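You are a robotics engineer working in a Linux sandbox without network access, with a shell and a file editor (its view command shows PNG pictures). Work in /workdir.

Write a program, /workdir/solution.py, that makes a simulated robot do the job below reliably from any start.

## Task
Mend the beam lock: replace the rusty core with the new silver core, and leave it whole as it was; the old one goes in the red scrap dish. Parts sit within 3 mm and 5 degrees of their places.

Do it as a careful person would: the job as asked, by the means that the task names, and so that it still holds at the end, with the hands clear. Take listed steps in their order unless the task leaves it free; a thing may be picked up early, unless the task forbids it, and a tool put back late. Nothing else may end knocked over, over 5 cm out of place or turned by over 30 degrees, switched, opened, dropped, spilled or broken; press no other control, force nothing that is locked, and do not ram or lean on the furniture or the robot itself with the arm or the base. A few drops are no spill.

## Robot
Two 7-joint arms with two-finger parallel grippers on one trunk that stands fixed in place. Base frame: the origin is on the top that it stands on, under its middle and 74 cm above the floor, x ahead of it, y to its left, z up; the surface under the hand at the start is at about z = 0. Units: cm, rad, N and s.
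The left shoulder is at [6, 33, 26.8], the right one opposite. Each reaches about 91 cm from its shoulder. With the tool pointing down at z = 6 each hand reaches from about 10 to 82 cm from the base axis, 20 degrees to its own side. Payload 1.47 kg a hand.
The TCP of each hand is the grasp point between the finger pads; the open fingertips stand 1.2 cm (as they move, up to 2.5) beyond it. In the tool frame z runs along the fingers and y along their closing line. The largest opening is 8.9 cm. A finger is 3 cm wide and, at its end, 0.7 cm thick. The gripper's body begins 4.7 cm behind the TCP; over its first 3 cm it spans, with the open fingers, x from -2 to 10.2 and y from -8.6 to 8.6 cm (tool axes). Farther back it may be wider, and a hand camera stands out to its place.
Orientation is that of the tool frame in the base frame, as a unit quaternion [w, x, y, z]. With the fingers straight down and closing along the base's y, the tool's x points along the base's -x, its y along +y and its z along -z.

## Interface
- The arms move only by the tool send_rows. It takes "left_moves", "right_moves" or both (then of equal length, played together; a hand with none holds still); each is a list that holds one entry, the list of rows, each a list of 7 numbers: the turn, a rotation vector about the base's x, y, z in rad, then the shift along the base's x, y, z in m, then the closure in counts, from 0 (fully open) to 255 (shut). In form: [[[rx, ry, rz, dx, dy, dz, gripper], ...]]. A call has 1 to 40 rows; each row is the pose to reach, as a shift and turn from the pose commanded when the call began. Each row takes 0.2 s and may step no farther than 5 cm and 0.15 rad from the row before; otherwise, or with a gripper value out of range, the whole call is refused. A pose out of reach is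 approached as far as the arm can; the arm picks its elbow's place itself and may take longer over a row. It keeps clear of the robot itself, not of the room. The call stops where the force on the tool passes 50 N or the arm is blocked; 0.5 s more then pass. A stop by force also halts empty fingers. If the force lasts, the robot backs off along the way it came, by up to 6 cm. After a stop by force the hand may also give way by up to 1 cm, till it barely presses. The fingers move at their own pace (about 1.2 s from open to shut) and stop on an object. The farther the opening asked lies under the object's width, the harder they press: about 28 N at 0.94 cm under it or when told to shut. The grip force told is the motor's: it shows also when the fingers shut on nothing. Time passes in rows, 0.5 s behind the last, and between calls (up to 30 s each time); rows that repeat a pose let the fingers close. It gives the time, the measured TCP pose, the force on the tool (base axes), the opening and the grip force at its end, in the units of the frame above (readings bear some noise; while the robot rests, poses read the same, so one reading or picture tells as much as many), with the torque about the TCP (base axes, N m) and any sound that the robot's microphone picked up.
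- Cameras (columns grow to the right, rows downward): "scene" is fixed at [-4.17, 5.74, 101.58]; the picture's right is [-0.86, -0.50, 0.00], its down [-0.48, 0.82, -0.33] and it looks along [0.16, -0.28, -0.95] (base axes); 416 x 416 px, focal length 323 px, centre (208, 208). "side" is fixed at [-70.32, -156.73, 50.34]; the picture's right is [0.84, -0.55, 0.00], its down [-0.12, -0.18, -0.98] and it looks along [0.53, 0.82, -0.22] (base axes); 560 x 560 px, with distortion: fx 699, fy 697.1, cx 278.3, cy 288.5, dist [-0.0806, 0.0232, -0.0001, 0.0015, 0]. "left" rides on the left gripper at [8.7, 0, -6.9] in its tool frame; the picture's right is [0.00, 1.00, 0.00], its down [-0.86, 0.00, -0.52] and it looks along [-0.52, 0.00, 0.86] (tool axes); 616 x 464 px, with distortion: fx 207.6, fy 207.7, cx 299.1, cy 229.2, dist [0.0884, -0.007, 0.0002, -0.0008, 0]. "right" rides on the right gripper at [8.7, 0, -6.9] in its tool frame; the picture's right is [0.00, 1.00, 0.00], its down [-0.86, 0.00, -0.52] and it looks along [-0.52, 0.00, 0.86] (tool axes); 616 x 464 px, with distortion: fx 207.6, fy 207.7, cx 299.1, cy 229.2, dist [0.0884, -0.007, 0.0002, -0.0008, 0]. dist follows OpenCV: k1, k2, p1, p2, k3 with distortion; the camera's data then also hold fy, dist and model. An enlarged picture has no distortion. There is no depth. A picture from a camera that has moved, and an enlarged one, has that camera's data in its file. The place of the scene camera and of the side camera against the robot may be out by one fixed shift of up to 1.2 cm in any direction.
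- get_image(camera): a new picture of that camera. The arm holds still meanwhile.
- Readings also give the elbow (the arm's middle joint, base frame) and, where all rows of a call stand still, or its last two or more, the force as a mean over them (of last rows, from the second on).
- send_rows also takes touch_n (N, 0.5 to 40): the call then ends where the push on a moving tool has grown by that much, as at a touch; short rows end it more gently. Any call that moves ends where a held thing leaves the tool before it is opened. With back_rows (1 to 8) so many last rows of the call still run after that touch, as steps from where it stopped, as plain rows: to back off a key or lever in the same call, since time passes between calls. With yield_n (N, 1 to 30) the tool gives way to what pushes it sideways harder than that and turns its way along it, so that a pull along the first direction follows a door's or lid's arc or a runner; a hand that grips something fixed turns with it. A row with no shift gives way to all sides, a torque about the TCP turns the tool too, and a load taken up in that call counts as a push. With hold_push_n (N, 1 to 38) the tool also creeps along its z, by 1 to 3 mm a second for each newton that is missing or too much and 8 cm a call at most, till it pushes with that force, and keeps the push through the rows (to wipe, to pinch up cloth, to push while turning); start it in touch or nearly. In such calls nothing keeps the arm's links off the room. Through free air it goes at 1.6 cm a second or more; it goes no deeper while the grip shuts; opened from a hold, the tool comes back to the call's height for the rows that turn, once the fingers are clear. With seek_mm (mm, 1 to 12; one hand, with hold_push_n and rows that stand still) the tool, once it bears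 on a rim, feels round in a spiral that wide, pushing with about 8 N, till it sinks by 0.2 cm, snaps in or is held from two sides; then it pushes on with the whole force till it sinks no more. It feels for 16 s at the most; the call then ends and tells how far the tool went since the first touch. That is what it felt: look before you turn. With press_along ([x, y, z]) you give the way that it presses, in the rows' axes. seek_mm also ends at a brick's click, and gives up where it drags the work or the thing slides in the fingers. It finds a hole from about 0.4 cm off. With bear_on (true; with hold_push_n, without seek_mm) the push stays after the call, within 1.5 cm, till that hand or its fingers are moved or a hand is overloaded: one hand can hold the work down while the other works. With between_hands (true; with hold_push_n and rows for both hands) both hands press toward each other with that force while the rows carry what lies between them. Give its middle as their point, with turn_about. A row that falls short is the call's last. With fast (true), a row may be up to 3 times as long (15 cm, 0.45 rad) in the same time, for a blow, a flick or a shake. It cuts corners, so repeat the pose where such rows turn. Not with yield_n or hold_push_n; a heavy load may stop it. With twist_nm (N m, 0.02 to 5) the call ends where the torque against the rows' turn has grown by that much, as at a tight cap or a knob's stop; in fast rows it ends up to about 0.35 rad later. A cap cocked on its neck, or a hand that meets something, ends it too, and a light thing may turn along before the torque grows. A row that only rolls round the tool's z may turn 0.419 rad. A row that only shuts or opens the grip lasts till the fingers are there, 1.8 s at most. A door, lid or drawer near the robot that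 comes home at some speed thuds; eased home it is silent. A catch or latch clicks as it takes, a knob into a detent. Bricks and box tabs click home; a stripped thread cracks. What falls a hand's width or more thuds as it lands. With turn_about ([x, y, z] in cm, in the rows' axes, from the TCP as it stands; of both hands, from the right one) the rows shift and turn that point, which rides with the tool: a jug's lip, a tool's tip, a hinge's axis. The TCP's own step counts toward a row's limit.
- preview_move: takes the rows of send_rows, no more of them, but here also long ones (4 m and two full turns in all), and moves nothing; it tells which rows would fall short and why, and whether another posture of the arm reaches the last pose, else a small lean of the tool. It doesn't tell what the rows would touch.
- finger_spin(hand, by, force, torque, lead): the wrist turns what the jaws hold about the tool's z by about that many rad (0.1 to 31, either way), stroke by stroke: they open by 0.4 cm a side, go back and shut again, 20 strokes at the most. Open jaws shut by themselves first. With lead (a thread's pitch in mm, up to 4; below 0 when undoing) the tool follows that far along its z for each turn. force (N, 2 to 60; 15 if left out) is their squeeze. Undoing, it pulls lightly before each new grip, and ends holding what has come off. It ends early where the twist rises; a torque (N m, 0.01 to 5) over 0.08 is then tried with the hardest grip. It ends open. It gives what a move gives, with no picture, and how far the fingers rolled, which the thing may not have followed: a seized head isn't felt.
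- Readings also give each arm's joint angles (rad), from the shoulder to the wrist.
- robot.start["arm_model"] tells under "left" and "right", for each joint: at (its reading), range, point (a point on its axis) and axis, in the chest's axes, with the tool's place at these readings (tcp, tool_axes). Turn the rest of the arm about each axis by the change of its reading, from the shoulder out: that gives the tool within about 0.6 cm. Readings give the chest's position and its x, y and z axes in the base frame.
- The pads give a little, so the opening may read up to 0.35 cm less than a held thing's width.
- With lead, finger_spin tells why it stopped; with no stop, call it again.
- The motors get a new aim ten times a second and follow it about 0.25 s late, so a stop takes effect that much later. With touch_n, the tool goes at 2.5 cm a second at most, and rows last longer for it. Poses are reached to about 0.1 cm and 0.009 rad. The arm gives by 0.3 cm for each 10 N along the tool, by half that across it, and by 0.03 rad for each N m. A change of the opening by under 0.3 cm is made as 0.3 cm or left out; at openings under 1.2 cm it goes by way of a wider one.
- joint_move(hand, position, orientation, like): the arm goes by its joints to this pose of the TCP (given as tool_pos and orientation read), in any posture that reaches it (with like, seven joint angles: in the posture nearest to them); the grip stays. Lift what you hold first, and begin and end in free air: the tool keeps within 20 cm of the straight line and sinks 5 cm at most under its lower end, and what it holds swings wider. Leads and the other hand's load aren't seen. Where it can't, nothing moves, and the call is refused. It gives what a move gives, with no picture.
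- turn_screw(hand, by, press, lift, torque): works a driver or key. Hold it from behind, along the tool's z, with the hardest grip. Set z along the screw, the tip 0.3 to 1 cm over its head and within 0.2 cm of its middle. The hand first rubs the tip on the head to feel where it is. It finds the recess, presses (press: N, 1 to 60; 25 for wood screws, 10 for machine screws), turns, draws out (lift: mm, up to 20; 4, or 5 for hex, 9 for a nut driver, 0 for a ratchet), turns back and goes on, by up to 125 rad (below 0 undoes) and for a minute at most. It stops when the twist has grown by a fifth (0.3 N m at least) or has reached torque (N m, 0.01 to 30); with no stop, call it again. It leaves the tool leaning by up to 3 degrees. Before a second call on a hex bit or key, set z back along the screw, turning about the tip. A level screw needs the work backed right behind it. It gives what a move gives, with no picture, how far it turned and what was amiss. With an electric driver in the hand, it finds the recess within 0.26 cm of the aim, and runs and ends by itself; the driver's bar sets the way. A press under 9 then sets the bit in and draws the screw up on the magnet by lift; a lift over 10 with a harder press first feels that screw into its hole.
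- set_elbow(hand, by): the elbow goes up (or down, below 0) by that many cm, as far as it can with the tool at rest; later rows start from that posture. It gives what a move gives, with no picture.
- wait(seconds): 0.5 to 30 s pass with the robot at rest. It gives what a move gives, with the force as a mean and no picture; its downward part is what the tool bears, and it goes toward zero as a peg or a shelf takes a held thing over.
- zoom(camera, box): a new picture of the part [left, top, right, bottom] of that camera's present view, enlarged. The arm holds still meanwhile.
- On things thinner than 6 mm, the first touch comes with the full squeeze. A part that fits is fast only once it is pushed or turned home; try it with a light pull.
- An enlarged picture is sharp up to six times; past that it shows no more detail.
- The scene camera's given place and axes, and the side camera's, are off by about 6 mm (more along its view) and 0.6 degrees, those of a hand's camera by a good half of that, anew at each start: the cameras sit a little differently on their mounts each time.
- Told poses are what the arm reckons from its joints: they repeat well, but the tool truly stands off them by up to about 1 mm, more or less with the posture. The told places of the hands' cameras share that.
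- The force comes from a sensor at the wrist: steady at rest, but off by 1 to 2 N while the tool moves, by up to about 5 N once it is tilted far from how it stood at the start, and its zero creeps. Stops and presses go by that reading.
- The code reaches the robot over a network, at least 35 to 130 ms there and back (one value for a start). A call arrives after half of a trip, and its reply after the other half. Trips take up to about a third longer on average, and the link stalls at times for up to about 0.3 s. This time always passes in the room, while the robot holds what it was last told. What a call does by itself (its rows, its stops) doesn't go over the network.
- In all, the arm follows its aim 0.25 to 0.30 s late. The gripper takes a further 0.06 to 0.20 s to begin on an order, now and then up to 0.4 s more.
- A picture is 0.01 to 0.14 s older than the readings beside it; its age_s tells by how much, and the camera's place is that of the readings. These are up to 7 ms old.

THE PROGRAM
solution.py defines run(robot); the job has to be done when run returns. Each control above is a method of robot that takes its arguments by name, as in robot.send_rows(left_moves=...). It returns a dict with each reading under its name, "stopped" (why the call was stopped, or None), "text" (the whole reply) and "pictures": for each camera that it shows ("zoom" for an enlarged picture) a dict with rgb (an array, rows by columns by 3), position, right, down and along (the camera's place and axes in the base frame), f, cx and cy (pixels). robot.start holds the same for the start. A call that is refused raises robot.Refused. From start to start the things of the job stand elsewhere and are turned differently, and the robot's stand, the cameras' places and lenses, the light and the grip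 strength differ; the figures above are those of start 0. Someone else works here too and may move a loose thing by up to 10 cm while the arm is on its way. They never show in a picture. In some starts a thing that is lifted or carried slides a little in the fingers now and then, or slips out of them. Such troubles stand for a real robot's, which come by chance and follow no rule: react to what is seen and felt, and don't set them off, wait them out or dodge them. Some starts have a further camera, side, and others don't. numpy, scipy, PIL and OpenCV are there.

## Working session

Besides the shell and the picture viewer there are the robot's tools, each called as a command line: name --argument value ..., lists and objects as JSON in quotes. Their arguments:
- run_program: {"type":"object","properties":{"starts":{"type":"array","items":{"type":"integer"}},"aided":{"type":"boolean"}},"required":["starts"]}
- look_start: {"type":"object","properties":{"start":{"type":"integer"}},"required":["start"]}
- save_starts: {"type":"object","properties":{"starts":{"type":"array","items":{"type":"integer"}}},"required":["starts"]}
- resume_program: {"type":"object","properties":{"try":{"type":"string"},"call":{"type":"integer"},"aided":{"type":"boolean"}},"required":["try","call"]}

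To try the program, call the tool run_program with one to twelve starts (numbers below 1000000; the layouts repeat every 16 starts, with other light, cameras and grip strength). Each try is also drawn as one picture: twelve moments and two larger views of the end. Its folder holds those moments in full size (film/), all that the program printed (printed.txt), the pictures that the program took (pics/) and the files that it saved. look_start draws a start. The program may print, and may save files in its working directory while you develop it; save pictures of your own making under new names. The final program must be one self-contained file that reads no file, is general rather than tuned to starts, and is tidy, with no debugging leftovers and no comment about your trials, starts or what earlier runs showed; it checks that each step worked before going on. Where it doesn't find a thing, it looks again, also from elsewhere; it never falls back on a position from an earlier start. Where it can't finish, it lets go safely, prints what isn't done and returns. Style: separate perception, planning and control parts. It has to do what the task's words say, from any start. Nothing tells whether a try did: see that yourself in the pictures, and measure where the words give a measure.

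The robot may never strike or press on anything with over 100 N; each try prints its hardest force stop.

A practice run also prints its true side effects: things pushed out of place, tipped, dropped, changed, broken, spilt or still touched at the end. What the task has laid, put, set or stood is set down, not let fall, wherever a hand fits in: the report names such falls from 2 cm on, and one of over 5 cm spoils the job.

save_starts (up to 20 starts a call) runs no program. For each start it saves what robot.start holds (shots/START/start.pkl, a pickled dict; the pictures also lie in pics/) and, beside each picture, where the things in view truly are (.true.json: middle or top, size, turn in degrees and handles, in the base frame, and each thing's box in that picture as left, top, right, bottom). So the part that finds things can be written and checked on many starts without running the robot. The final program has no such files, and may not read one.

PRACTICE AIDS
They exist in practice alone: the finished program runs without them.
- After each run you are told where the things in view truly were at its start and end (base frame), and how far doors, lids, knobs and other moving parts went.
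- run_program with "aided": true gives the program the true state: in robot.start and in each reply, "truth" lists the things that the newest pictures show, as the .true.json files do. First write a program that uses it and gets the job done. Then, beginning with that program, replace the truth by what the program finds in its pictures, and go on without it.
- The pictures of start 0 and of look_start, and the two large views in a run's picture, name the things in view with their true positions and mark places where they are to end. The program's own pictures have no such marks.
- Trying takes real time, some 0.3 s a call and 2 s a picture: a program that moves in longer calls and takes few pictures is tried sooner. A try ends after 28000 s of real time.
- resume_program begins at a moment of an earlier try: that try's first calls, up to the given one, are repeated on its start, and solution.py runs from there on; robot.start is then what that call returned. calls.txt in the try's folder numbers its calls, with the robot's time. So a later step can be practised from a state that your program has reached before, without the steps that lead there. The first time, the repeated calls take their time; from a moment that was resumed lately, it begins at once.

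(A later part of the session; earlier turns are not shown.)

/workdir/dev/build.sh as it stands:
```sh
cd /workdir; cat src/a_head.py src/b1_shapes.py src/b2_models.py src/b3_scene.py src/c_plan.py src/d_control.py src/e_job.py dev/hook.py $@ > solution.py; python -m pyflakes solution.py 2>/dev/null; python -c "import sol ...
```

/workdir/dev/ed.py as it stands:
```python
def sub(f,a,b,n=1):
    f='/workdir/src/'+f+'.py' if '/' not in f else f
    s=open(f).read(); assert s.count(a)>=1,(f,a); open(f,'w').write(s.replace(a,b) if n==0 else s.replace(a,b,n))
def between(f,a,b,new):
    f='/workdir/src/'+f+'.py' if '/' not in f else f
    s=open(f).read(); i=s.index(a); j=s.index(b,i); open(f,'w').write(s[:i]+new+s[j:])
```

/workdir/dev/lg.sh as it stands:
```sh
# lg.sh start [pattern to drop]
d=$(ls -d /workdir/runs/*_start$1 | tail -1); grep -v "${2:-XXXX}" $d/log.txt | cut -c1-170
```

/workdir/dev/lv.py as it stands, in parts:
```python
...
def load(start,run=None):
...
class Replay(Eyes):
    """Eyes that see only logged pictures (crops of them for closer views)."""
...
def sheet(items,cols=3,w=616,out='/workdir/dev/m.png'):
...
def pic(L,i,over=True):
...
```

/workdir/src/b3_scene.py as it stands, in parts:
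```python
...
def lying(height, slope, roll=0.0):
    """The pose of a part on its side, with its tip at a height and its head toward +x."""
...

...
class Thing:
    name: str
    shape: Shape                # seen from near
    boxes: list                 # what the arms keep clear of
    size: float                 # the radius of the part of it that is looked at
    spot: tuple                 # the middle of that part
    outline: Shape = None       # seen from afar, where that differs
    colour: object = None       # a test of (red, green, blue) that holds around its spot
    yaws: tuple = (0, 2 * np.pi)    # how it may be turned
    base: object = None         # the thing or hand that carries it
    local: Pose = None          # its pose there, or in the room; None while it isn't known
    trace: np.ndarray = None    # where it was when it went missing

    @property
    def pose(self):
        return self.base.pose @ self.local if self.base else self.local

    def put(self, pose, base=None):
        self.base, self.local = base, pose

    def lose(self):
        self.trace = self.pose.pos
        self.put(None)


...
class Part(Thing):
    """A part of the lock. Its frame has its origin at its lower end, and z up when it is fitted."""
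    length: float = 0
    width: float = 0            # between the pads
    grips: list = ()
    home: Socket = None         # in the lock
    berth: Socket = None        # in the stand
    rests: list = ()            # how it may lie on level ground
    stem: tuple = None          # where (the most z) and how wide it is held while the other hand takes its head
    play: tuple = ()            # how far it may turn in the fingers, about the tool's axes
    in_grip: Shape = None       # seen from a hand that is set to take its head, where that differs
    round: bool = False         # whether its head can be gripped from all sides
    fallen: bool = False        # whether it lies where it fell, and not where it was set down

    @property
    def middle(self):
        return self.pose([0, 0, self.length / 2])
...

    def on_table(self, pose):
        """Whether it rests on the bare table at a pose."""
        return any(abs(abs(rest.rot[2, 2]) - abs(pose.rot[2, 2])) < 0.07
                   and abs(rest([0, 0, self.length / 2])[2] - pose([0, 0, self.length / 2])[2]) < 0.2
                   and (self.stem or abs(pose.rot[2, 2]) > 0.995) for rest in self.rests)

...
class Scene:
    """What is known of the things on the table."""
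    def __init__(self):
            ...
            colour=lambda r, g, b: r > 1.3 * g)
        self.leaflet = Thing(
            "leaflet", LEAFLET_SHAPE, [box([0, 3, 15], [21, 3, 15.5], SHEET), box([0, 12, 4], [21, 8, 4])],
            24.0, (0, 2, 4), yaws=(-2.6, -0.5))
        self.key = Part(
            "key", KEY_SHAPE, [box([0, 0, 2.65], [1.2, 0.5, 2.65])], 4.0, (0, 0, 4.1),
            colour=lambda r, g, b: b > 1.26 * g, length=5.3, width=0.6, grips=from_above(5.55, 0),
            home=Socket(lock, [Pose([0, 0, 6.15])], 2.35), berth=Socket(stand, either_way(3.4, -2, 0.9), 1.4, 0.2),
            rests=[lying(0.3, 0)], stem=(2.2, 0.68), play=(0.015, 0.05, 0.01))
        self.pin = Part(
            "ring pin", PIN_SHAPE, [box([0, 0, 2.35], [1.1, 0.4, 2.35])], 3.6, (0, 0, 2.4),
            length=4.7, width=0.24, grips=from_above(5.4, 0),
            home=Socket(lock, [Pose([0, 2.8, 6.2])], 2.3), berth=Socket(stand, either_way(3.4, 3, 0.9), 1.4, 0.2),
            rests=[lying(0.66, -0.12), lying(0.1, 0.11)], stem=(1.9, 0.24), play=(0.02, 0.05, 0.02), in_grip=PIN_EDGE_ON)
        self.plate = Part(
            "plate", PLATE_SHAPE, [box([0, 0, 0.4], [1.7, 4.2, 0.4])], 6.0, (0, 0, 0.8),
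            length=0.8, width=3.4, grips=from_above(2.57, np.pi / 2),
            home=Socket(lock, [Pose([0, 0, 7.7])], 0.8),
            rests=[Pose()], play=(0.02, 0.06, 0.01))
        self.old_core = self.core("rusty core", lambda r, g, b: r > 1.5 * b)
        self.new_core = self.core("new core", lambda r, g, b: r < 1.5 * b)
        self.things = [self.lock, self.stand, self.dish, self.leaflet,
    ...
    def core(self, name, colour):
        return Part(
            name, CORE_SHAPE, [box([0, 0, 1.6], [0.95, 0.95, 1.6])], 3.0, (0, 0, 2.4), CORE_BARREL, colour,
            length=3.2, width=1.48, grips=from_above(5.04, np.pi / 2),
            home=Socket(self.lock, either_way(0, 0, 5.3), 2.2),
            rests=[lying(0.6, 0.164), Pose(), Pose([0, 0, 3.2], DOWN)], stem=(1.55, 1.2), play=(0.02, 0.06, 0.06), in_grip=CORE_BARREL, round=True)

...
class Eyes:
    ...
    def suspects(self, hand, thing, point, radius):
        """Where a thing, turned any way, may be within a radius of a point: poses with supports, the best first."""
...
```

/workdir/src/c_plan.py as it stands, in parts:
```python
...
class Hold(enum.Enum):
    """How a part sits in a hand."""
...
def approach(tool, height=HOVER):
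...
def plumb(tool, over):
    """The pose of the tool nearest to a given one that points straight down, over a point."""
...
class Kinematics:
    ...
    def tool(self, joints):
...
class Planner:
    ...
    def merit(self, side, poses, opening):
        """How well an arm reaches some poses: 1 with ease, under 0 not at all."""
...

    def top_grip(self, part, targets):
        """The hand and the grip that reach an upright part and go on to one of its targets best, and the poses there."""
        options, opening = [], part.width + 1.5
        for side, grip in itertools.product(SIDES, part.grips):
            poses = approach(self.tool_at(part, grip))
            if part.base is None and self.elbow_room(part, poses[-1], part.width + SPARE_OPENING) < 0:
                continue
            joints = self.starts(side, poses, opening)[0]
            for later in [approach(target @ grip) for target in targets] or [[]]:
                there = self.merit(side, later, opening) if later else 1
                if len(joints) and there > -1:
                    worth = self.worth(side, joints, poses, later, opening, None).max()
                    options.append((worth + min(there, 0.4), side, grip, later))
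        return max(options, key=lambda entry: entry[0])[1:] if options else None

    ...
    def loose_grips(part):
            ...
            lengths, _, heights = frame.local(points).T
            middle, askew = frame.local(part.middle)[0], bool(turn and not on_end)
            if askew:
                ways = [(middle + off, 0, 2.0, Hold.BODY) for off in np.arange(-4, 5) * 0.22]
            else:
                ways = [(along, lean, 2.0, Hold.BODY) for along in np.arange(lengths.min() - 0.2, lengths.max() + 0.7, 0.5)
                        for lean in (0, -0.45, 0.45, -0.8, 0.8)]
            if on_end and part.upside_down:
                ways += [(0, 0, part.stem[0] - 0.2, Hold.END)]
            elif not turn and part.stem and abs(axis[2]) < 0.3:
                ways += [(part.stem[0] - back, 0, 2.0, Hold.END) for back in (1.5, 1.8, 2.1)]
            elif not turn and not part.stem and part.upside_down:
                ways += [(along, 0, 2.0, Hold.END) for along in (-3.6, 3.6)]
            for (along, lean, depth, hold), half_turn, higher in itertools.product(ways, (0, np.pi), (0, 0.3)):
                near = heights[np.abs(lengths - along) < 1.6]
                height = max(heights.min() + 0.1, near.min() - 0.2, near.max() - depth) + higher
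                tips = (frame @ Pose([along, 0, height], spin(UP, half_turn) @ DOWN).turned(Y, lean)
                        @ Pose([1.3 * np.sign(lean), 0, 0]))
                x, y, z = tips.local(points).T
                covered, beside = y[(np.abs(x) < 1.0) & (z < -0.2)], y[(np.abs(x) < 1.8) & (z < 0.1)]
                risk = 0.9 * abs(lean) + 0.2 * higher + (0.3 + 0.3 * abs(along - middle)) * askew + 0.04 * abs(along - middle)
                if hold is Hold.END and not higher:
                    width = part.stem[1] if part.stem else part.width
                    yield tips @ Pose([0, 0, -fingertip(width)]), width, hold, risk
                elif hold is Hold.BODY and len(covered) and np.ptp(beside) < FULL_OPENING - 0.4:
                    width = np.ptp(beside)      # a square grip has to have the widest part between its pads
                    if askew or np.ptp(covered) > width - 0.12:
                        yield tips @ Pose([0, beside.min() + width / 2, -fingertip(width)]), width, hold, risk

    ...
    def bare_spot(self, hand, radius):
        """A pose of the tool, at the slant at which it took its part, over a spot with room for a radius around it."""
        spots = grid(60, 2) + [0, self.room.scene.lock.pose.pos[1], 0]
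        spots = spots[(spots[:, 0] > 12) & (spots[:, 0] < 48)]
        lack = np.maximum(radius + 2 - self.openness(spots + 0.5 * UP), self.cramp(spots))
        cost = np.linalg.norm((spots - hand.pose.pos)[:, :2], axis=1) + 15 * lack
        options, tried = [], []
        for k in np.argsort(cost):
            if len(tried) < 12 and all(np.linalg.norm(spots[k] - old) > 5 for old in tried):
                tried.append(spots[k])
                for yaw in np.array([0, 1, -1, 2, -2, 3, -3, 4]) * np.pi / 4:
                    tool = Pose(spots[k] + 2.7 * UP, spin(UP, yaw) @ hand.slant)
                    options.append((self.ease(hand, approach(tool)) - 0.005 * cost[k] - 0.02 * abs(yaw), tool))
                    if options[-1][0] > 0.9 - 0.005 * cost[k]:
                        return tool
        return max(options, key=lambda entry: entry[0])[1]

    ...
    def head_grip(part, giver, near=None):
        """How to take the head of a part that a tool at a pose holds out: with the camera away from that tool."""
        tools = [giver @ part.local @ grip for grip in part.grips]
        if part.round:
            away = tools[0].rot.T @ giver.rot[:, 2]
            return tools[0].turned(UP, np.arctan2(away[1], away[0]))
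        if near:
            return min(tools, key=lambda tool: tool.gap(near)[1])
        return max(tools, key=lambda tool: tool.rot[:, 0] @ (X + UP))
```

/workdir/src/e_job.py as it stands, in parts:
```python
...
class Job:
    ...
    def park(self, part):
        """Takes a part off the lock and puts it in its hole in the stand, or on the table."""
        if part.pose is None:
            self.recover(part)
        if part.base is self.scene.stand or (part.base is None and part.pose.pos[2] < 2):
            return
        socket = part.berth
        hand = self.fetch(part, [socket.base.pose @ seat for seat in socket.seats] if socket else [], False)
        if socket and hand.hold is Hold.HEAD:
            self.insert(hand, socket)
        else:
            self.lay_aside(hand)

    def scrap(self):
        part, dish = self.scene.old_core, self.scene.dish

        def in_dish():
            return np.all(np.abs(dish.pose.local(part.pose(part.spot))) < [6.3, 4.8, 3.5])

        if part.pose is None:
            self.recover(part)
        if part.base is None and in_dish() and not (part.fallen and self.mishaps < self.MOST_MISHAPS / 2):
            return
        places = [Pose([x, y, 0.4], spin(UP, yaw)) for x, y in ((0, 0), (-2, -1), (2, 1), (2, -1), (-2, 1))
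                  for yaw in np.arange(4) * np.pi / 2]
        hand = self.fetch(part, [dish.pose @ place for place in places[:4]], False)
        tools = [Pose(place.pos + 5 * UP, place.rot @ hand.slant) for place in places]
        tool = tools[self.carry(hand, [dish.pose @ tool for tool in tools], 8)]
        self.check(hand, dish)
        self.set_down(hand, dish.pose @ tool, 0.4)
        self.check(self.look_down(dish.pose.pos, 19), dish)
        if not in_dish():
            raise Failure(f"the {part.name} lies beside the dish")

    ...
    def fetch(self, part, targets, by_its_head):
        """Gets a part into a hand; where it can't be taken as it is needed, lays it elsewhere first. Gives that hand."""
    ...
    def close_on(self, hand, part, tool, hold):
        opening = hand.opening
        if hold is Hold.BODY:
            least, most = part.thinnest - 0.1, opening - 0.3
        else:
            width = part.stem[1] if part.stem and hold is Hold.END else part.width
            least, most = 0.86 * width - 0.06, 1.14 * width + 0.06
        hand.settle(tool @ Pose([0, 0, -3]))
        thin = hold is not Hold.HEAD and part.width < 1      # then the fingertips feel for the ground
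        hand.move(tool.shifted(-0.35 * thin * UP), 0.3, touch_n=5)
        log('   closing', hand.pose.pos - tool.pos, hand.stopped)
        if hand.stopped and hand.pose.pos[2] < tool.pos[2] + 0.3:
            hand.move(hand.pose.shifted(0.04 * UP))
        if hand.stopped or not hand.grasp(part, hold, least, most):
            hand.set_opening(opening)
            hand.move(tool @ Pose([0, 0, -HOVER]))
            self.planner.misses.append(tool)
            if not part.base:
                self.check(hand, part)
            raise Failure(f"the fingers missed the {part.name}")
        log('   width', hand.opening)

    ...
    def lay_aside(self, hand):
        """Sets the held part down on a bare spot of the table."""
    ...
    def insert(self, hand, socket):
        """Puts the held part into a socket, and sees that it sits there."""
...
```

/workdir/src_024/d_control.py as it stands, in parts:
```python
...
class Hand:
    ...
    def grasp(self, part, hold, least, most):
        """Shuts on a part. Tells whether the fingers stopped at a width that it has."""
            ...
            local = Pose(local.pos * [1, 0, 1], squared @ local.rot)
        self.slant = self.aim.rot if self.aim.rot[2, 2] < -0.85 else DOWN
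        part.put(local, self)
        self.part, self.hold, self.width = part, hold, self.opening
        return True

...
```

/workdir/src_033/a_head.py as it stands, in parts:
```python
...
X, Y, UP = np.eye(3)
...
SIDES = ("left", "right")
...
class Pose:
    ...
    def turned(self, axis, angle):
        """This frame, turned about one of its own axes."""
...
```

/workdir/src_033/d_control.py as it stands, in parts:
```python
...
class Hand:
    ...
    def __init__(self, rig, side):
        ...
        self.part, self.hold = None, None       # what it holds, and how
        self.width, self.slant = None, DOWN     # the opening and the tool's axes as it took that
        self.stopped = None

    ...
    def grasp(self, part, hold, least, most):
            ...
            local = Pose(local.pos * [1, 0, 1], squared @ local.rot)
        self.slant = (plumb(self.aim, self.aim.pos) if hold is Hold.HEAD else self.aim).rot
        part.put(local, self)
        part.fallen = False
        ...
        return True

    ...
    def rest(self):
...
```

```bash
cd /workdir; for s in 228 233; do grep 'LEAN\|insert' runs/034_start$s/log.txt | tail -8| cut -c1-100; done; grep '^left 1[5-9] ' runs/025_start15/log.txt | cut -c1-170 | head -24
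```

```text
  insert plate 14 [0. 0.] 0 0.82 
  insert plate 14 [0. 0.] 0 0.12 
LEAN 0.13
  insert ring pin 14 [0. 0.] 0 1.57 
  insert ring pin 17 [0. 0.] 0.09 1.62 
  insert ring pin 16 [0. 0.] -0.09 0.71 
LEAN -0.13
  insert key 14 [0. 0.] 0 1.13 
  insert new core 14 [0. 0.] 0 0.15 snap
  insert plate 14 [0. 0.] 0 0.23 
LEAN 0.13
  insert ring pin 14 [0. 0.] 0 1.5 
  insert ring pin 17 [0. 0.] 0.09 1.63 
  insert ring pin 16 [0. 0.] -0.09 0.8 
LEAN 0.13
  insert key 14 [0. 0.] 0 0.26 
left 15 33 0 6.4 -1.0 | left hand would fall short: row 1 (row 1: the arm would meet the robot's body; short by 10.3 cm and 0.035 rad; no clear posture reaches the last p
left 15 33 0.5 6.4 -1.0 | left hand would fall short: row 1 (row 1: joint 4 at its end (1 is at the shoulder); short by 7.7 cm and 0.367 rad; no clear posture reaches the
left 15 33 1 6.4 -0.13 | left hand would fall short: row 1 (row 1: joint 2, 7 at its end (1 is at the shoulder); short by 15.4 cm and 1.326 rad; no clear posture reaches 
left 15 33 1.5 6.4 -1.0 | left hand would fall short: row 1 (row 1: joint 2, 4, 7 at its end (1 is at the shoulder); short by 7.5 cm and 0.297 rad; no clear posture reach
left 17 33 0 6.4 -1.0 | left hand would fall short: row 1 (row 1: the arm would meet the robot's body; short by 9.3 cm and 0.035 rad; no clear posture reaches the last po
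left 17 33 0.5 6.4 0.14 | left hand would fall short: row 1 (row 1: joint 2, 4 at its end (1 is at the shoulder); short by 5.8 cm and 0.279 rad; no clear posture reaches 
left 17 33 1 6.4 0.18 | left hand would fall short: row 1 (row 1: joint 2, 7 at its end (1 is at the shoulder); short by 15.3 cm and 1.344 rad; no clear posture reaches t
left 17 33 1.5 6.4 0.14 | left hand would fall short: row 1 (row 1: joint 2, 7 at its end (1 is at the shoulder); short by 6.9 cm and 0.279 rad; no clear posture reaches 
left 16 27 0 6.4 -1.0 | left hand would fall short: row 1 (row 1: joint 2, 4 at its end (1 is at the shoulder); short by 4.3 cm and 0.017 rad; no clear posture reaches th
left 16 27 0.5 6.4 0.3 | left hand would fall short: row 1 (row 1: joint 2, 4 at its end (1 is at the shoulder); short by 4.2 cm and 0.227 rad; another posture of the arm
left 16 27 1 6.4 0.3 | left hand would fall short: row 1 (row 1: joint 2, 7 at its end (1 is at the shoulder); short by 12.7 cm and 1.204 rad; another posture of the arm 
left 16 27 1.5 6.4 0.02 | left hand would fall short: row 1 (row 1: joint 4, 7 at its end (1 is at the shoulder); short by 5.4 cm and 0.227 rad; no clear posture reaches 
left 16 39 0 6.4 -1.0 | left hand would fall short: row 1 (row 1: the arm would meet the robot's body; short by 15.3 cm and 0.052 rad; no clear posture reaches the last p
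left 16 39 0.5 6.4 0.31 | left hand would fall short: row 1 (row 1: the arm would meet the robot's body; short by 8.4 cm and 0.367 rad; no clear posture reaches the last 
left 16 39 1 6.4 0.29 | left hand would fall short: row 1 (row 1: joint 2, 7 at its end (1 is at the shoulder); short by 18.4 cm and 1.414 rad; no clear posture reaches t
left 16 39 1.5 6.4 0.31 | left hand would fall short: row 1 (row 1: joint 2, 7 at its end (1 is at the shoulder); short by 10.9 cm and 0.401 rad; no clear posture reaches
```

```bash
cd /workdir; grep -h 'TROUBLE.*not where' runs/0*/log.txt | sort | uniq -c; grep -l 'TROUBLE.*\(lock\|stand\|dish\) is not where' runs/0*/log.txt; cd dev; cat > z1.py <<'E'
from ed import *
between('c_plan','            for later in [approach(target @ grip)','        return max(options, key=lambda entry: entry[0])[1:] if options','''            for later in [approach(target @ grip) for target in targets] + [[]]:
                there = self.merit(side, later, opening) if later else -0.5
                if len(joints) and there > -1:
                    worth = self.worth(side, joints, poses, later, opening, None).max()
                    options.append((worth + min(there, 0.4), side, grip, later))
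''')
sub('c_plan','''    def top_grip(self''','''    def reaches(self, part, target):
        """Whether a hand can take a part by its head to a pose."""
        return any(self.merit(side, approach(target @ grip), part.width + 1.5) > 0
                   for side, grip in itertools.product(SIDES, part.grips))

    def top_grip(self''')
between('e_job','        socket = part.berth\n','    def scrap(self','''        seats = [part.berth.base.pose @ seat for seat in part.berth.seats] if part.berth else []
        seats = [seat for seat in seats if self.planner.reaches(part, seat)]
        hand = self.fetch(part, seats, False)
        if seats and hand.hold is Hold.HEAD:
            self.insert(hand, part.berth)
        else:
            self.lay_aside(hand)

''')
sub('d_control','''        self.slant = (plumb(self.aim, self.aim.pos) if hold is Hold.HEAD else self.aim).rot
''','''        self.slant = self.aim.rot
        if hold is Hold.HEAD:           # what can't stand is set down nearly lying
            self.slant = plumb(self.aim, self.aim.pos).turned(Y, 0 if part.stands else 1.0).rot
''')
sub('d_control',"# the opening and the tool's axes as it took that","# the opening on that, and the tool's axes for setting it down")
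sub('b3_scene','''    def on_table(self''','''    @property
    def stands(self):
        """Whether it can stand upright on the table."""
        return any(rest.rot[2, 2] > 0.99 for rest in self.rests)

    def on_table(self''')
sub('c_plan','at the slant at which it took its part, over','at the slant for setting its part down, over')
E
python z1.py; cd ..; sh dev/build.sh
```

```text
      1   TROUBLE the beam lock is not where it was
     12   TROUBLE the new core is not where it was
      1   TROUBLE the new core was not where it had been
      2   TROUBLE the plate is not where it was
runs/027_start193/log.txt
```

run_program --starts '[15,239,255]' --aided true

```text
start 15: the program ran to its end; ended at 1279 s after 949 calls; force stops 0; side effects: none; picture: runs/035_start15/film.png
truly, at the start (base frame, cm): carrier beam middle [18.4, 6.0, 4.2], turned -77.0 degrees; new silver core middle [19.2, 43.4, 1.8], turned -32.0 degrees; retaining plate middle [18.4, 6.0, 8.1], turned -77.0 degrees; ring pin middle [21.1, 6.6, 8.5], turned -77.0 degrees; blue key middle [18.4, 6.0, 8.8], turned -77.0 degrees; scrap dish top [20.5, -27.7, 0.4], turned -71.0 degrees; beam lock leaflet middle [43.7, 10.8, 13.3], turned -103.0 degrees; core stand middle [18.7, 37.2, 1.2], turned -82.0 degrees; red scrap dish middle [20.5, -27.7, 1.5], turned -71.0 degrees
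truly, at the end (base frame, cm): carrier beam middle [18.4, 6.0, 4.2], turned -77.0 degrees; new silver core middle [19.2, 43.4, 1.8], turned -32.0 degrees; retaining plate middle [18.4, 6.0, 8.1], turned -77.0 degrees; ring pin middle [21.1, 6.6, 8.5], turned -77.0 degrees; blue key middle [29.5, 30.3, 1.2], turned -77.0 degrees; scrap dish top [20.5, -27.7, 0.4], turned -71.0 degrees; beam lock leaflet middle [43.7, 10.8, 13.3], turned -103.0 degrees
Stopped because the key isn't seen. Not done: take the key out; take the ring pin out; take the plate off; put the rusty core in the scrap dish; fit the new core; fit the plate; fit the ring pin; fit the key; take the hands away.
  TROUBLE the key isn't seen where it was set down
  TROUBLE the key isn't seen
  TROUBLE the key isn't seen
  TROUBLE the key isn't seen
  TROUBLE the key isn't seen
  TROUBLE the key isn't seen
  TROUBLE the key isn't seen
  TROUBLE the key isn't seen
  TROUBLE the key isn't seen
  TROUBLE the key isn't seen
  TROUBLE the key isn't seen
  TROUBLE the key isn't seen
  TROUBLE the key isn't seen
  TROUBLE the key isn't seen
  TROUBLE the key isn't seen
 cpu 242

start 239: the program ran to its end; ended at 1736 s after 1133 calls; force stops 0; side effects: none; picture: runs/035_start239/film.png
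truly, at the start (base frame, cm): carrier beam middle [18.4, 6.0, 4.2], turned -77.0 degrees; new silver core middle [19.2, 43.4, 1.8], turned -32.0 degrees; retaining plate middle [18.4, 6.0, 8.1], turned -77.0 degrees; ring pin middle [21.1, 6.6, 8.5], turned -77.0 degrees; blue key middle [18.4, 6.0, 8.8], turned -77.0 degrees; scrap dish top [20.5, -27.7, 0.4], turned -71.0 degrees; beam lock leaflet middle [43.7, 10.8, 13.3], turned -103.0 degrees; core stand middle [18.7, 37.2, 1.2], turned -82.0 degrees
truly, at the end (base frame, cm): carrier beam middle [18.4, 6.0, 4.2], turned -77.0 degrees; retaining plate middle [18.4, 6.0, 8.1], turned -77.0 degrees; ring pin middle [21.1, 6.6, 8.5], turned -77.0 degrees; blue key middle [27.7, 39.4, 1.2], turned 12.0 degrees; scrap dish top [20.5, -27.7, 0.4], turned -71.0 degrees; beam lock leaflet middle [43.7, 10.8, 13.3], turned -103.0 degrees
Stopped because the key isn't seen. Not done: take the key out; take the ring pin out; take the plate off; put the rusty core in the scrap dish; fit the new core; fit the plate; fit the ring pin; fit the key; take the hands away.
  TROUBLE the key isn't seen where it was set down
  TROUBLE the key isn't seen
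  TROUBLE the key isn't seen
  TROUBLE the key isn't seen
  TROUBLE the key isn't seen
  TROUBLE the key isn't seen
  TROUBLE the key isn't seen
  TROUBLE the key isn't seen
  TROUBLE the key isn't seen
  TROUBLE the key isn't seen
  TROUBLE the key isn't seen
  TROUBLE the key isn't seen
  TROUBLE the key isn't seen
  TROUBLE the key isn't seen
  TROUBLE the key isn't seen
 cpu 511

start 255: the program ran to its end; ended at 1663 s after 1103 calls; force stops 0; side effects: none; picture: runs/035_start255/film.png
truly, at the start (base frame, cm): carrier beam middle [18.4, 6.0, 4.2], turned -77.0 degrees; new silver core middle [19.2, 43.4, 1.8], turned -32.0 degrees; retaining plate middle [18.4, 6.0, 8.1], turned -77.0 degrees; ring pin middle [21.1, 6.6, 8.5], turned -77.0 degrees; blue key middle [18.4, 6.0, 8.8], turned -77.0 degrees; scrap dish top [20.5, -27.7, 0.4], turned -71.0 degrees; beam lock leaflet middle [43.7, 10.8, 13.3], turned -103.0 degrees; core stand middle [18.7, 37.2, 1.2], turned -82.0 degrees; red scrap dish middle [20.5, -27.7, 1.5], turned -71.0 degrees
truly, at the end (base frame, cm): carrier beam middle [18.4, 6.0, 4.2], turned -77.0 degrees; new silver core middle [19.2, 43.4, 1.8], turned -32.0 degrees; retaining plate middle [18.4, 6.0, 8.1], turned -77.0 degrees; ring pin middle [21.1, 6.6, 8.5], turned -77.0 degrees; blue key middle [27.4, 39.4, 1.2], turned 13.0 degrees; scrap dish top [20.5, -27.7, 0.4], turned -71.0 degrees; beam lock leaflet middle [43.7, 10.8, 13.3], turned -103.0 degrees
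Stopped because the key isn't seen. Not done: take the key out; take the ring pin out; take the plate off; put the rusty core in the scrap dish; fit the new core; fit the plate; fit the ring pin; fit the key; take the hands away.
  TROUBLE the key isn't seen where it was set down
  TROUBLE the key isn't seen
  TROUBLE the key isn't seen
  TROUBLE the key isn't seen
  TROUBLE the key isn't seen
  TROUBLE the key isn't seen
  TROUBLE the key isn't seen
  TROUBLE the key isn't seen
  TROUBLE the key isn't seen
  TROUBLE the key isn't seen
  TROUBLE the key isn't seen
  TROUBLE the key isn't seen
  TROUBLE the key isn't seen
  TROUBLE the key isn't seen
  TROUBLE the key isn't seen
 cpu 439
```

```bash
cd /workdir; sh dev/lg.sh 15 'glided\|worth' | awk '/take the key out/{p=1} p' | head -24; cd dev; python - <<'E'
from lv import *
L=load(15); i=next(k for k,r in enumerate(L) if 'key' not in r['scene']); print(i,L[i]['truth']['blue key'])
sheet([pic(L,k,False) for k in (i,i+1,i+2)],3,500)
E
```

```text
take the key out
   [29] locate l beam lock 0.7 err [-0.03  0.02] yaw 0.4 tilt 0.0/0
   closing [ 0.03 -0.01 -0.01] None
   width 0.6
  pulled key left [ 0.6  0.5 -1.3] 
  bare 0.0 30
   STOP 129 send_rows stopped in row 20 (left hand): the force on the tool changed by as much as was asked; the commanded pose now lies on the row's line, as far along as
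  set down key [0.01 0.04 0.02]
  TROUBLE the key isn't seen where it was set down
   [36] discover 0.57  l key 0.33 err [ 0.32  0.02 -0.9 ] yaw 96.2 tilt 89.5/90
   [38] discover 0.66  l key 0.34 err [ 0.12  0.14 -0.9 ] yaw 92.8 tilt 89.2/90
   [38] discover 0.46  l key 0.34 err [ 0.16  0.1  -0.9 ] yaw 100.7 tilt 90.0/90
  TROUBLE the key isn't seen
   [52] discover 0.55  l key 0.34 err [ 0.18  0.11 -0.89] yaw 94.9 tilt 89.8/90
   [54] discover 0.65  l key 0.33 err [ 0.23  0.05 -0.9 ] yaw 98.2 tilt 90.0/90
   [54] discover 0.43  l key 0.32 err [ 0.12 -0.05 -0.9 ] yaw 105.9 tilt 90.1/90
   by joints left None [ 1.95  0.79 -2.18  1.96  0.62  1.68  2.82] [ 1.46  1.02 -2.74  2.36  0.35  1.75  1.75] 0.83
  TROUBLE the key isn't seen
   [68] discover 0.60  l key 0.36 err [ 0.22  0.11 -0.9 ] yaw 95.0 tilt 89.8/90
   [70] discover 0.66  l key 0.34 err [-0.13  0.03 -0.9 ] yaw 85.8 tilt 89.4/90
   [70] discover 0.52  l key 0.36 err [-0.1   0.08 -0.9 ] yaw 83.0 tilt 89.4/90
   [70] discover 0.46  l key 0.34 err [ 0.15 -0.   -0.9 ] yaw 107.6 tilt 90.5/90
   by joints left None [ 2.    0.75 -2.28  2.03  0.55  1.64  2.74] [ 1.33  0.98 -2.7   2.33  0.36  1.73  1.65] 0.84
  TROUBLE the key isn't seen
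0 {'name': 'blue key', 'centre': [18.4, 6.0, 8.8], 'size': [2.4, 0.6, 5.3], 'yaw': -77.0, 'tilt': 0, 'foot_top_z': [6.2, 11.4]}
```

View /workdir/dev/m.png

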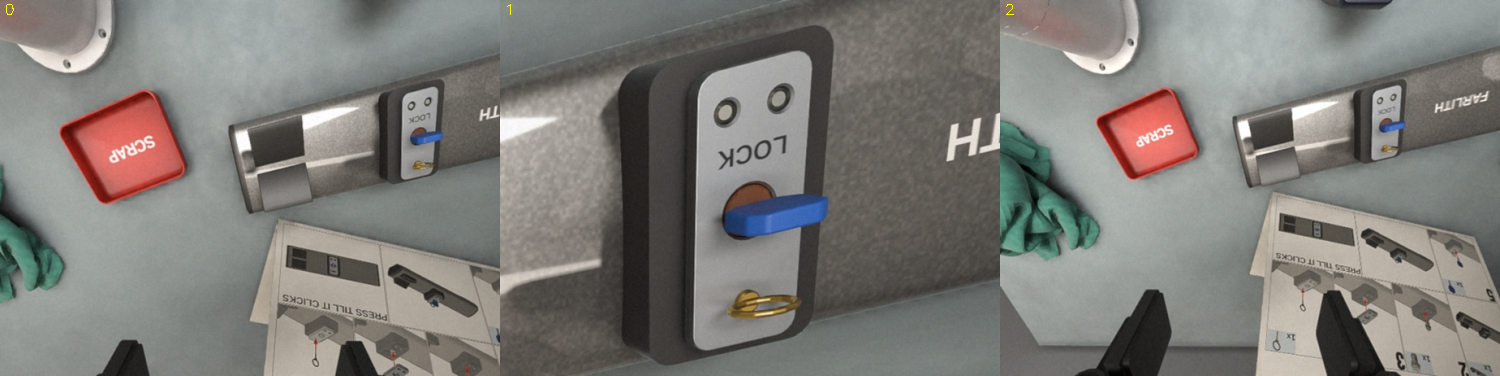

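```bash
cd /workdir/dev; cat > z1.py <<'E'
from ed import *
sub('b3_scene','rests=[lying(0.3, 0)], stem=(2.2, 0.68),','rests=[lying(0.3, 0), lying(1.18, 0, np.pi / 2)], stem=2.2,')
sub('b3_scene','stem=(1.9, 0.24)','stem=1.9')
sub('b3_scene','stem=(1.55, 1.2), play=(0.02, 0.06, 0.06), in_grip','stem=1.55, play=(0.02, 0.06, 0.06),\n            in_grip')
sub('b3_scene','stem: tuple = None          # where (the most z) and how wide it is held while the other hand takes its head','stem: float = None          # up to where it may be held while the other hand takes its head')
between('b3_scene','    @property\n    def thinnest','    @property\n    def balls','''    def stem_width(self, direction):
        """Its width along a direction in the room, where it is held for the other hand."""
        points = self.shape.points
        return np.ptp(self.pose(points[points[:, 2] < self.stem]) @ direction) if self.stem else self.width

    @property
    def thinnest(self):
        """The least width at which the fingers can have a hold on it."""
        return min(self.width, self.stem_width(self.pose.rot[:, 0]) if self.stem else self.length)

''')
sub('c_plan','part.stem[0] - 0.2','part.stem - 0.2')
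sub('c_plan','part.stem[0] - back','part.stem - back')
sub('c_plan','width = part.stem[1] if part.stem else part.width','width = part.stem_width(tips.rot[:, 1])')
sub('e_job','width = part.stem[1] if part.stem and hold is Hold.END else part.width','width = part.stem_width(tool.rot[:, 1]) if hold is Hold.END else part.width')
sub('c_plan','tool.rot[:, 0] @ (X + UP))','tool.rot[:, 0] @ (X + UP + 3 * giver.rot[:, 2]))')
E
python z1.py; grep -n 'stem' ../src/*.py | cut -c1-150; cat > y.py <<'E'
from lv import *
sc=Scene()
for p in (sc.key,sc.pin,sc.new_core,sc.plate):
    for r in p.rests: p.put(r); print(p.name,round(p.stem_width(Y),2),round(p.thinnest,2),p.on_table(r),p.stands,round(r(p.shape.points)[:,2].min(),2))
L=load(15); i=31; e=Replay(L,i); r=L[i]; e.scene.key.put(None); s=e.suspects(e.hand,e.scene.key,r['point'],5); print([(round(b,2),a([0,0,2.65])) for a,b in s[:3]])
E
python y.py; cd ..; sh dev/build.sh
```

```text
../src/b3_scene.py:65:    stem: float = None          # up to where it may be held while the other hand takes its head
../src/b3_scene.py:92:                   and (self.stem or abs(pose.rot[2, 2]) > 0.995) for rest in self.rests)
../src/b3_scene.py:94:    def stem_width(self, direction):
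../src/b3_scene.py:97:        return np.ptp(self.pose(points[points[:, 2] < self.stem]) @ direction) if self.stem else self.width
../src/b3_scene.py:102:        return min(self.width, self.stem_width(self.pose.rot[:, 0]) if self.stem else self.length)
../src/b3_scene.py:138:            rests=[lying(0.3, 0), lying(1.18, 0, np.pi / 2)], stem=2.2, play=(0.015, 0.05, 0.01))
../src/b3_scene.py:143:            rests=[lying(0.66, -0.12), lying(0.1, 0.11)], stem=1.9, play=(0.02, 0.05, 0.02), in_grip=PIN_EDGE_ON)
../src/b3_scene.py:161:            rests=[lying(0.6, 0.164), Pose(), Pose([0, 0, 3.2], DOWN)], stem=1.55, play=(0.02, 0.06, 0.06),
../src/c_plan.py:427:        points, axis = part.pose((part.outline or part.shape).points), part.pose.rot[:, 2 if part.stem else 1]
../src/c_plan.py:439:                ways += [(0, 0, part.stem - 0.2, Hold.END)]
../src/c_plan.py:440:            elif not turn and part.stem and abs(axis[2]) < 0.3:
../src/c_plan.py:441:                ways += [(part.stem - back, 0, 2.0, Hold.END) for back in (1.5, 1.8, 2.1)]
../src/c_plan.py:442:            elif not turn and not part.stem and part.upside_down:
../src/c_plan.py:453:                    width = part.stem_width(tips.rot[:, 1])
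../src/e_job.py:308:            width = part.stem_width(tool.rot[:, 1]) if hold is Hold.END else part.width
key 0.7 0.6 True False 0.0
key 0.2 0.6 True False 0.0
ring pin 0.22 0.22 True False -0.0
ring pin 0.22 0.22 True False -0.01
new core 1.22 1.22 True True 0.02
new core 1.22 1.22 True True 0.0
new core 1.22 1.22 True True 0.0
plate 3.4 0.8 True True 0.0
[(np.float64(0.65), array([29.5 , 30.41,  1.18])), (np.float64(0.51), array([30.11, 27.78,  1.18])), (np.float64(0.49), array([30.1 , 27.78,  1.18]))]
```

run_program --starts '[15,239]' --aided true

```text
start 15: the program ran to its end; ended at 736 s after 478 calls; force stops 0; side effects: none; picture: runs/036_start15/film.png
truly, at the start (base frame, cm): carrier beam middle [18.4, 6.0, 4.2], turned -77.0 degrees; new silver core middle [19.2, 43.4, 1.8], turned -32.0 degrees; retaining plate middle [18.4, 6.0, 8.1], turned -77.0 degrees; ring pin middle [21.1, 6.6, 8.5], turned -77.0 degrees; blue key middle [18.4, 6.0, 8.8], turned -77.0 degrees; scrap dish top [20.5, -27.7, 0.4], turned -71.0 degrees; beam lock leaflet middle [43.7, 10.8, 13.3], turned -103.0 degrees; core stand middle [18.7, 37.2, 1.2], turned -82.0 degrees; red scrap dish middle [20.5, -27.7, 1.5], turned -71.0 degrees
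truly, at the end (base frame, cm): carrier beam middle [18.4, 6.0, 4.2], turned -77.0 degrees; new silver core middle [18.3, 6.0, 6.9], turned 104.0 degrees; retaining plate middle [18.3, 6.0, 8.1], turned -77.0 degrees; ring pin middle [21.1, 6.7, 8.5], turned -75.0 degrees; blue key middle [18.4, 6.0, 8.8], turned 104.0 degrees; rusty core middle [20.5, -27.6, 2.0], turned 33.0 degrees; scrap dish top [20.5, -27.7, 0.4], turned -71.0 degrees; beam lock leaflet middle [43.7, 10.8, 13.3], turned -103.0 degrees
The new core is in the lock, the lock is whole again, and the rusty core is in the scrap dish.
 cpu 112

start 239: the program ran to its end; ended at 838 s after 505 calls; force stops 1, the hardest at 78 N; side effects: none; picture: runs/036_start239/film.png
truly, at the start (base frame, cm): carrier beam middle [18.4, 6.0, 4.2], turned -77.0 degrees; new silver core middle [19.2, 43.4, 1.8], turned -32.0 degrees; retaining plate middle [18.4, 6.0, 8.1], turned -77.0 degrees; ring pin middle [21.1, 6.6, 8.5], turned -77.0 degrees; blue key middle [18.4, 6.0, 8.8], turned -77.0 degrees; scrap dish top [20.5, -27.7, 0.4], turned -71.0 degrees; beam lock leaflet middle [43.7, 10.8, 13.3], turned -103.0 degrees; core stand middle [18.7, 37.2, 1.2], turned -82.0 degrees
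truly, at the end (base frame, cm): carrier beam middle [18.3, 6.1, 4.2], turned -77.0 degrees; new silver core middle [18.3, 6.1, 6.9], turned 103.0 degrees; retaining plate middle [26.7, 1.2, 3.1], turned 75.0 degrees; ring pin middle [64.7, 40.6, 0.4], turned 63.0 degrees; blue key middle [28.6, 41.8, 1.2], turned 31.0 degrees; rusty core middle [20.6, -27.7, 2.0], turned 31.0 degrees; scrap dish top [20.5, -27.7, 0.4], turned -71.0 degrees; beam lock leaflet middle [55.1, 24.0, 13.3], turned -89.0 degrees
Stopped because no hand gets at the plate. Not done: fit the plate; fit the ring pin; fit the key; take the hands away.
  TROUBLE the ring pin left the fingers
  TROUBLE the plate left the fingers
  TROUBLE the plate isn't seen in the right hand
  TROUBLE the plate isn't seen in the right hand
  TROUBLE the plate isn't seen in the right hand
  TROUBLE the left arm met something at [61. 46. 27.]
  TROUBLE the plate isn't seen in the right hand
  TROUBLE the plate isn't seen in the right hand
  TROUBLE the plate isn't seen in the right hand
  TROUBLE the left arm met something at [29. -3. 27.]
  TROUBLE the plate left the fingers
  TROUBLE the fingers missed the plate
  TROUBLE no hand gets at the plate
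  TROUBLE cpu 194
```

```bash
cd /workdir; sh dev/lg.sh 239 'glided\|changed by as\|letters\|worth\|discover' | awk '/take the ring pin out/{p=1} p' | cut -c1-190 | head -100
```

```text
take the ring pin out
   [20] locate l beam lock 0.78 err [-0.03 -0.05] yaw 0.2 tilt 0.0/0
   closing [-0.03 -0.04  0.02] None
   width 0.23
  pulled ring pin left [-0.4 -0.2 -1.9] 
   by joints left ring pin [-0.2  -1.14  1.03  2.6   0.9   1.45  2.06] [ 1.21 -0.76 -0.85  2.82  2.48 -1.   -0.51] 0.81
   refused it found no way there; nothing moved [ 0.33 -1.    0.33  2.68  1.49  0.53  1.1 ] [ 0.84 -0.87 -0.36  2.77  2.07 -0.37  0.16]
   refused it found no way there; nothing moved [ 0.33 -1.    0.33  2.68  1.49  0.53  1.1 ] [ 0.77 -0.88 -0.23  2.6   2.02 -0.16  0.27]
   by joints left ring pin [ 0.33 -1.    0.33  2.68  1.49  0.53  1.1 ] [ 0.59 -0.45 -0.48  2.76  2.86 -0.81 -1.09] 0.79
   refused it found no way there; nothing moved [ 0.33 -1.    0.33  2.68  1.49  0.53  1.1 ] [ 0.48 -0.79 -0.12  2.74  2.25 -0.23 -0.19]
   by joints left ring pin [ 0.33 -1.    0.33  2.68  1.49  0.53  1.1 ] [ 1.78  0.75 -2.3   2.82 -2.49 -0.99 -2.5 ] 0.81
   STOP 111 joint_move stopped (left hand): the held thing left the tool; the commanded pose is now the measured one
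   jm stopped (left hand): the held thing left the tool; the commanded pose is now the measured one [-0.1  -0.02  0.14 -0.07 -0.06  0.01  0.25]
  TROUBLE the ring pin left the fingers
take the plate off
   by joints left None [ 0.7   0.72 -1.48  1.62 -2.41 -1.47 -0.83] [ 1.17 -0.52 -0.03  2.72 -0.02  0.94 -1.75] 0.84
   [23] locate l beam lock 0.84 err [-0.07 -0.08] yaw 0.3 tilt 0.0/0
   closing [-0.04  0.06 -0.03] None
   width 3.41
  pulled plate left [ 0.3  0.6 -1.2] pop
   STOP 132 send_rows stopped in row 8 (left hand): the held thing left the tool; the commanded pose is now the measured one
   rows stopped in row 8 (left hand): the held thing left the tool; the commanded pose is now the measured one []
  TROUBLE the plate left the fingers
   [27] resolve l plate 0.7 err [ 0.   -0.02 -0.12] yaw -0.2 tilt 141.2/141
   [28] resolve l plate 0.7 err [ 0.   -0.02 -0.12] yaw -0.2 tilt 141.2/141
   [29] locate l plate 0.71 err [-0.05 -0.03  0.12] yaw 0.2 tilt 140.9/141
  pick left -0.21 [0.29 0.06] skew -0.01 lean -1.0 4.37 Hold.BODY
   closing [-0.   -0.03 -0.02] None
   width 3.41
   by joints left plate [ 1.05 -0.06 -0.06  2.48 -0.    0.72 -1.94] [ 1.05  0.49  0.03  1.71 -0.01  0.94 -1.86] 0.84
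  bare 0.0 30
  set down plate [-0.03 -0.04  0.04]
put the rusty core in the scrap dish
   [33] locate l beam lock 0.78 err [-0.04 -0.05] yaw 0.3 tilt 0.0/0
   closing [ 0.05  0.08 -0.02] None
   width 1.48
  pulled rusty core left [-0.9  2.8 -0.8] pop
   [34] locate l scrap dish 0.74 err [-0.02 -0.02] yaw 178.9 tilt 0.0/0
  set down rusty core [ 0.09 -0.01  0.03]
   by joints left None [ 1.14  0.61  0.26  1.46 -0.16  1.09  0.4 ] [ 1.31  0.58  0.03  1.4  -0.02  1.16  1.35] 0.8
   [38] resolve l rusty core 0.76 err [  2.33 -33.87  -5.04] yaw 64.5 tilt 0.6/0
   [39] resolve l rusty core 0.76 err [  2.33 -33.87  -5.04] yaw 64.5 tilt 0.6/0
   by joints left None [ 1.48  0.59 -0.2   1.41  0.12  1.16  2.76] [ 1.32  0.56  0.03  1.38 -0.02  1.2   1.35] 0.8
   [40] locate l scrap dish 0.81 err [-0.07  0.01] yaw -179.9 tilt 0.0/0
fit the new core
   by joints left None [ 1.29  0.56  0.07  1.38 -0.04  1.2   1.36] [ 1.05  0.84 -2.08  2.85 -2.26 -1.01  0.78] 0.81
   [41] locate l new core 0.7 err [ 0.12 -0.13  0.06] yaw -90.8 tilt 80.2/80
  pick left 0.9 [ 1.29 -0.81] skew -0.0 lean -1.0 2.22 Hold.END
   closing [-0.03  0.03  0.02] None
   width 1.23
   by joints right None [ 2.3   0.38 -2.33  1.75  0.04  1.55 -2.67] [ 1.23 -0.9  -0.63  2.9   0.08  0.56  2.19] 0.81
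   [42] offer r new core 0.74 err [  8.8  -44.6   14.37] yaw -59.9 tilt 39.0/80
  both [-0.5 -0.3  0.4] [-0.4  1.1  0.2]
   [43] hold r new core 0.73 err [  8.8  -45.99  15.88] yaw -59.8 tilt 38.8/80
   slid [ 0.03 -0.01 -0.01] [ 0.01  0.   -0.  ]
   [44] locate r beam lock 0.67 err [-0.01 -0.04] yaw 0.3 tilt 0.0/0
   [45] hold r new core 0.71 err [ -0.96 -37.37  11.82] yaw -44.5 tilt 0.1/80
   slid [ 0.01  0.01 -0.01] [-0.  0. -0.]
   touch [0.4 0.  1. ] 1.0
   press [-0.3 -2.   5.5] 0.98 
  insert new core 14 [0. 0.] 0 0.19 
   press [-0.6 -3.1 14.1] 0.79 snap
   [46] locate r beam lock 0.73 err [ 0.01 -0.01] yaw 0.2 tilt 0.0/0
   [47] seat r new core 0.79 err [ -0.88 -37.34   5.11] yaw -45.4 tilt 0.3/80
  seated 0.05 0.01 snap
fit the plate
   [48] locate r plate 0.95 err [-0.82 -0.25 -2.52] yaw 1.0 tilt 179.7/142
  pick right 0.77 [-3.5  -0.81] skew 0.0 lean -1.0 4.4 Hold.END
   closing [0.01 0.02 0.01] None
   width 3.41
   by joints right plate [ 1.29 -0.6  -0.87  2.88 -0.65  0.8   0.78] [-0.26  0.77  0.46  2.75 -1.39 -1.3  -0.35] 0.84
   refused it found no way there; nothing moved [ 0.1   0.43  0.27  2.69 -1.29 -0.97 -0.21] [-0.26  0.77  0.46  2.75 -1.39 -1.3  -0.35]
   refused it found no way there; nothing moved [ 0.1   0.43  0.27  2.69 -1.29 -0.97 -0.21] [-0.26  0.77  0.46  2.75 -1.39 -1.3  -0.35]
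   by joints right plate [ 0.1   0.43  0.27  2.69 -1.29 -0.97 -0.21] [ 2.88 -0.77 -2.68  2.75 -1.39 -1.3  -0.35] 0.79
   refused it found no way there; nothing moved [ 1.43 -0.15 -1.16  2.71 -1.34 -1.16 -0.27] [ 2.18 -0.47 -1.94  2.73 -1.37 -1.22 -0.32]
   by joints left None [ 2.38  0.36 -2.39  1.75  0.01  1.55 -2.11] [ 2.34 -0.7  -2.44  2.79 -1.73 -1.1  -0.13] 0.81
   jm None [-0.47 -0.9   0.99 -0.06  3.31  1.25  2.75]
   [49] offer l plate 0.34 err [-0.43 -2.86  3.72] yaw 1.4 tilt 88.7/155
  TROUBLE the plate isn't seen in the right hand
   by joints left None [ 2.27  0.4  -2.32  1.75  0.07  1.55 -0.17] [ 2.36 -0.69 -2.46  2.79 -1.72 -1.12 -0.14] 0.81
   jm None [-1.08 -0.96  0.47  0.29  1.15  1.48 -1.28]
   jm None [ 0.15 -0.61  0.28  0.05  1.17  0.09 -1.23]
   [50] offer l plate 0.37 err [ 0.54 -2.7   3.82] yaw 0.7 tilt 89.5/152
  TROUBLE the plate isn't seen in the right hand
   by joints left None [ 2.28  0.4  -2.33  1.76  0.06  1.55 -0.17] [ 2.37 -0.69 -2.47  2.79 -1.71 -1.13 -0.14] 0.81
   [51] offer l plate 0.35 err [ 0.44 -2.96  4.01] yaw 0.2 tilt 90.1/164
  TROUBLE the plate isn't seen in the right hand
   STOP 361 joint_move stopped (left hand): the force on the tool passed its limit at 78 N (the readings are from after the stop); the commanded pose is now the measured 
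   jm stopped (left hand): the force on the tool passed its limit at 78 N (the readings are from after the stop); the commanded pose is now the measured one [-0.17 -0.04 
  TROUBLE the left arm met something at [61. 46. 27.]
   by joints left None [ 2.26  0.4  -2.32  1.75  0.06  1.55  0.91] [ 2.43 -0.66 -2.51  2.8  -1.69 -1.17 -0.15] 0.81
   jm None [-1.15 -0.99  0.52  0.28  1.12  1.53 -1.27]
   by joints left None [ 1.28 -1.65 -1.99  3.08 -0.57  0.35 -1.42] [-0.71  0.66  0.63  2.8  -1.69 -1.17 -0.15] 0.81
   jm None [ 0.55 -0.14 -0.47  0.    0.12 -0.31 -0.02]
   [52] offer l plate 0.29 err [ 0.3  -2.29  1.56] yaw 0.2 tilt 89.6/126
  TROUBLE the plate isn't seen in the right hand
   by joints left None [ 2.28  0.39 -2.33  1.75  0.06  1.55 -0.2 ] [ 2.43 -0.66 -2.51  2.8  -1.69 -1.17 -0.15] 0.81
   [53] offer l plate 0.3 err [0.03 0.05 1.3 ] yaw 0.1 tilt 90.6/94
  TROUBLE the plate isn't seen in the right hand
   by joints left None [ 2.35  0.37 -2.37  1.75  0.02  1.55 -0.16] [ 2.42 -0.67 -2.5   2.79 -1.7  -1.16 -0.15] 0.81
```

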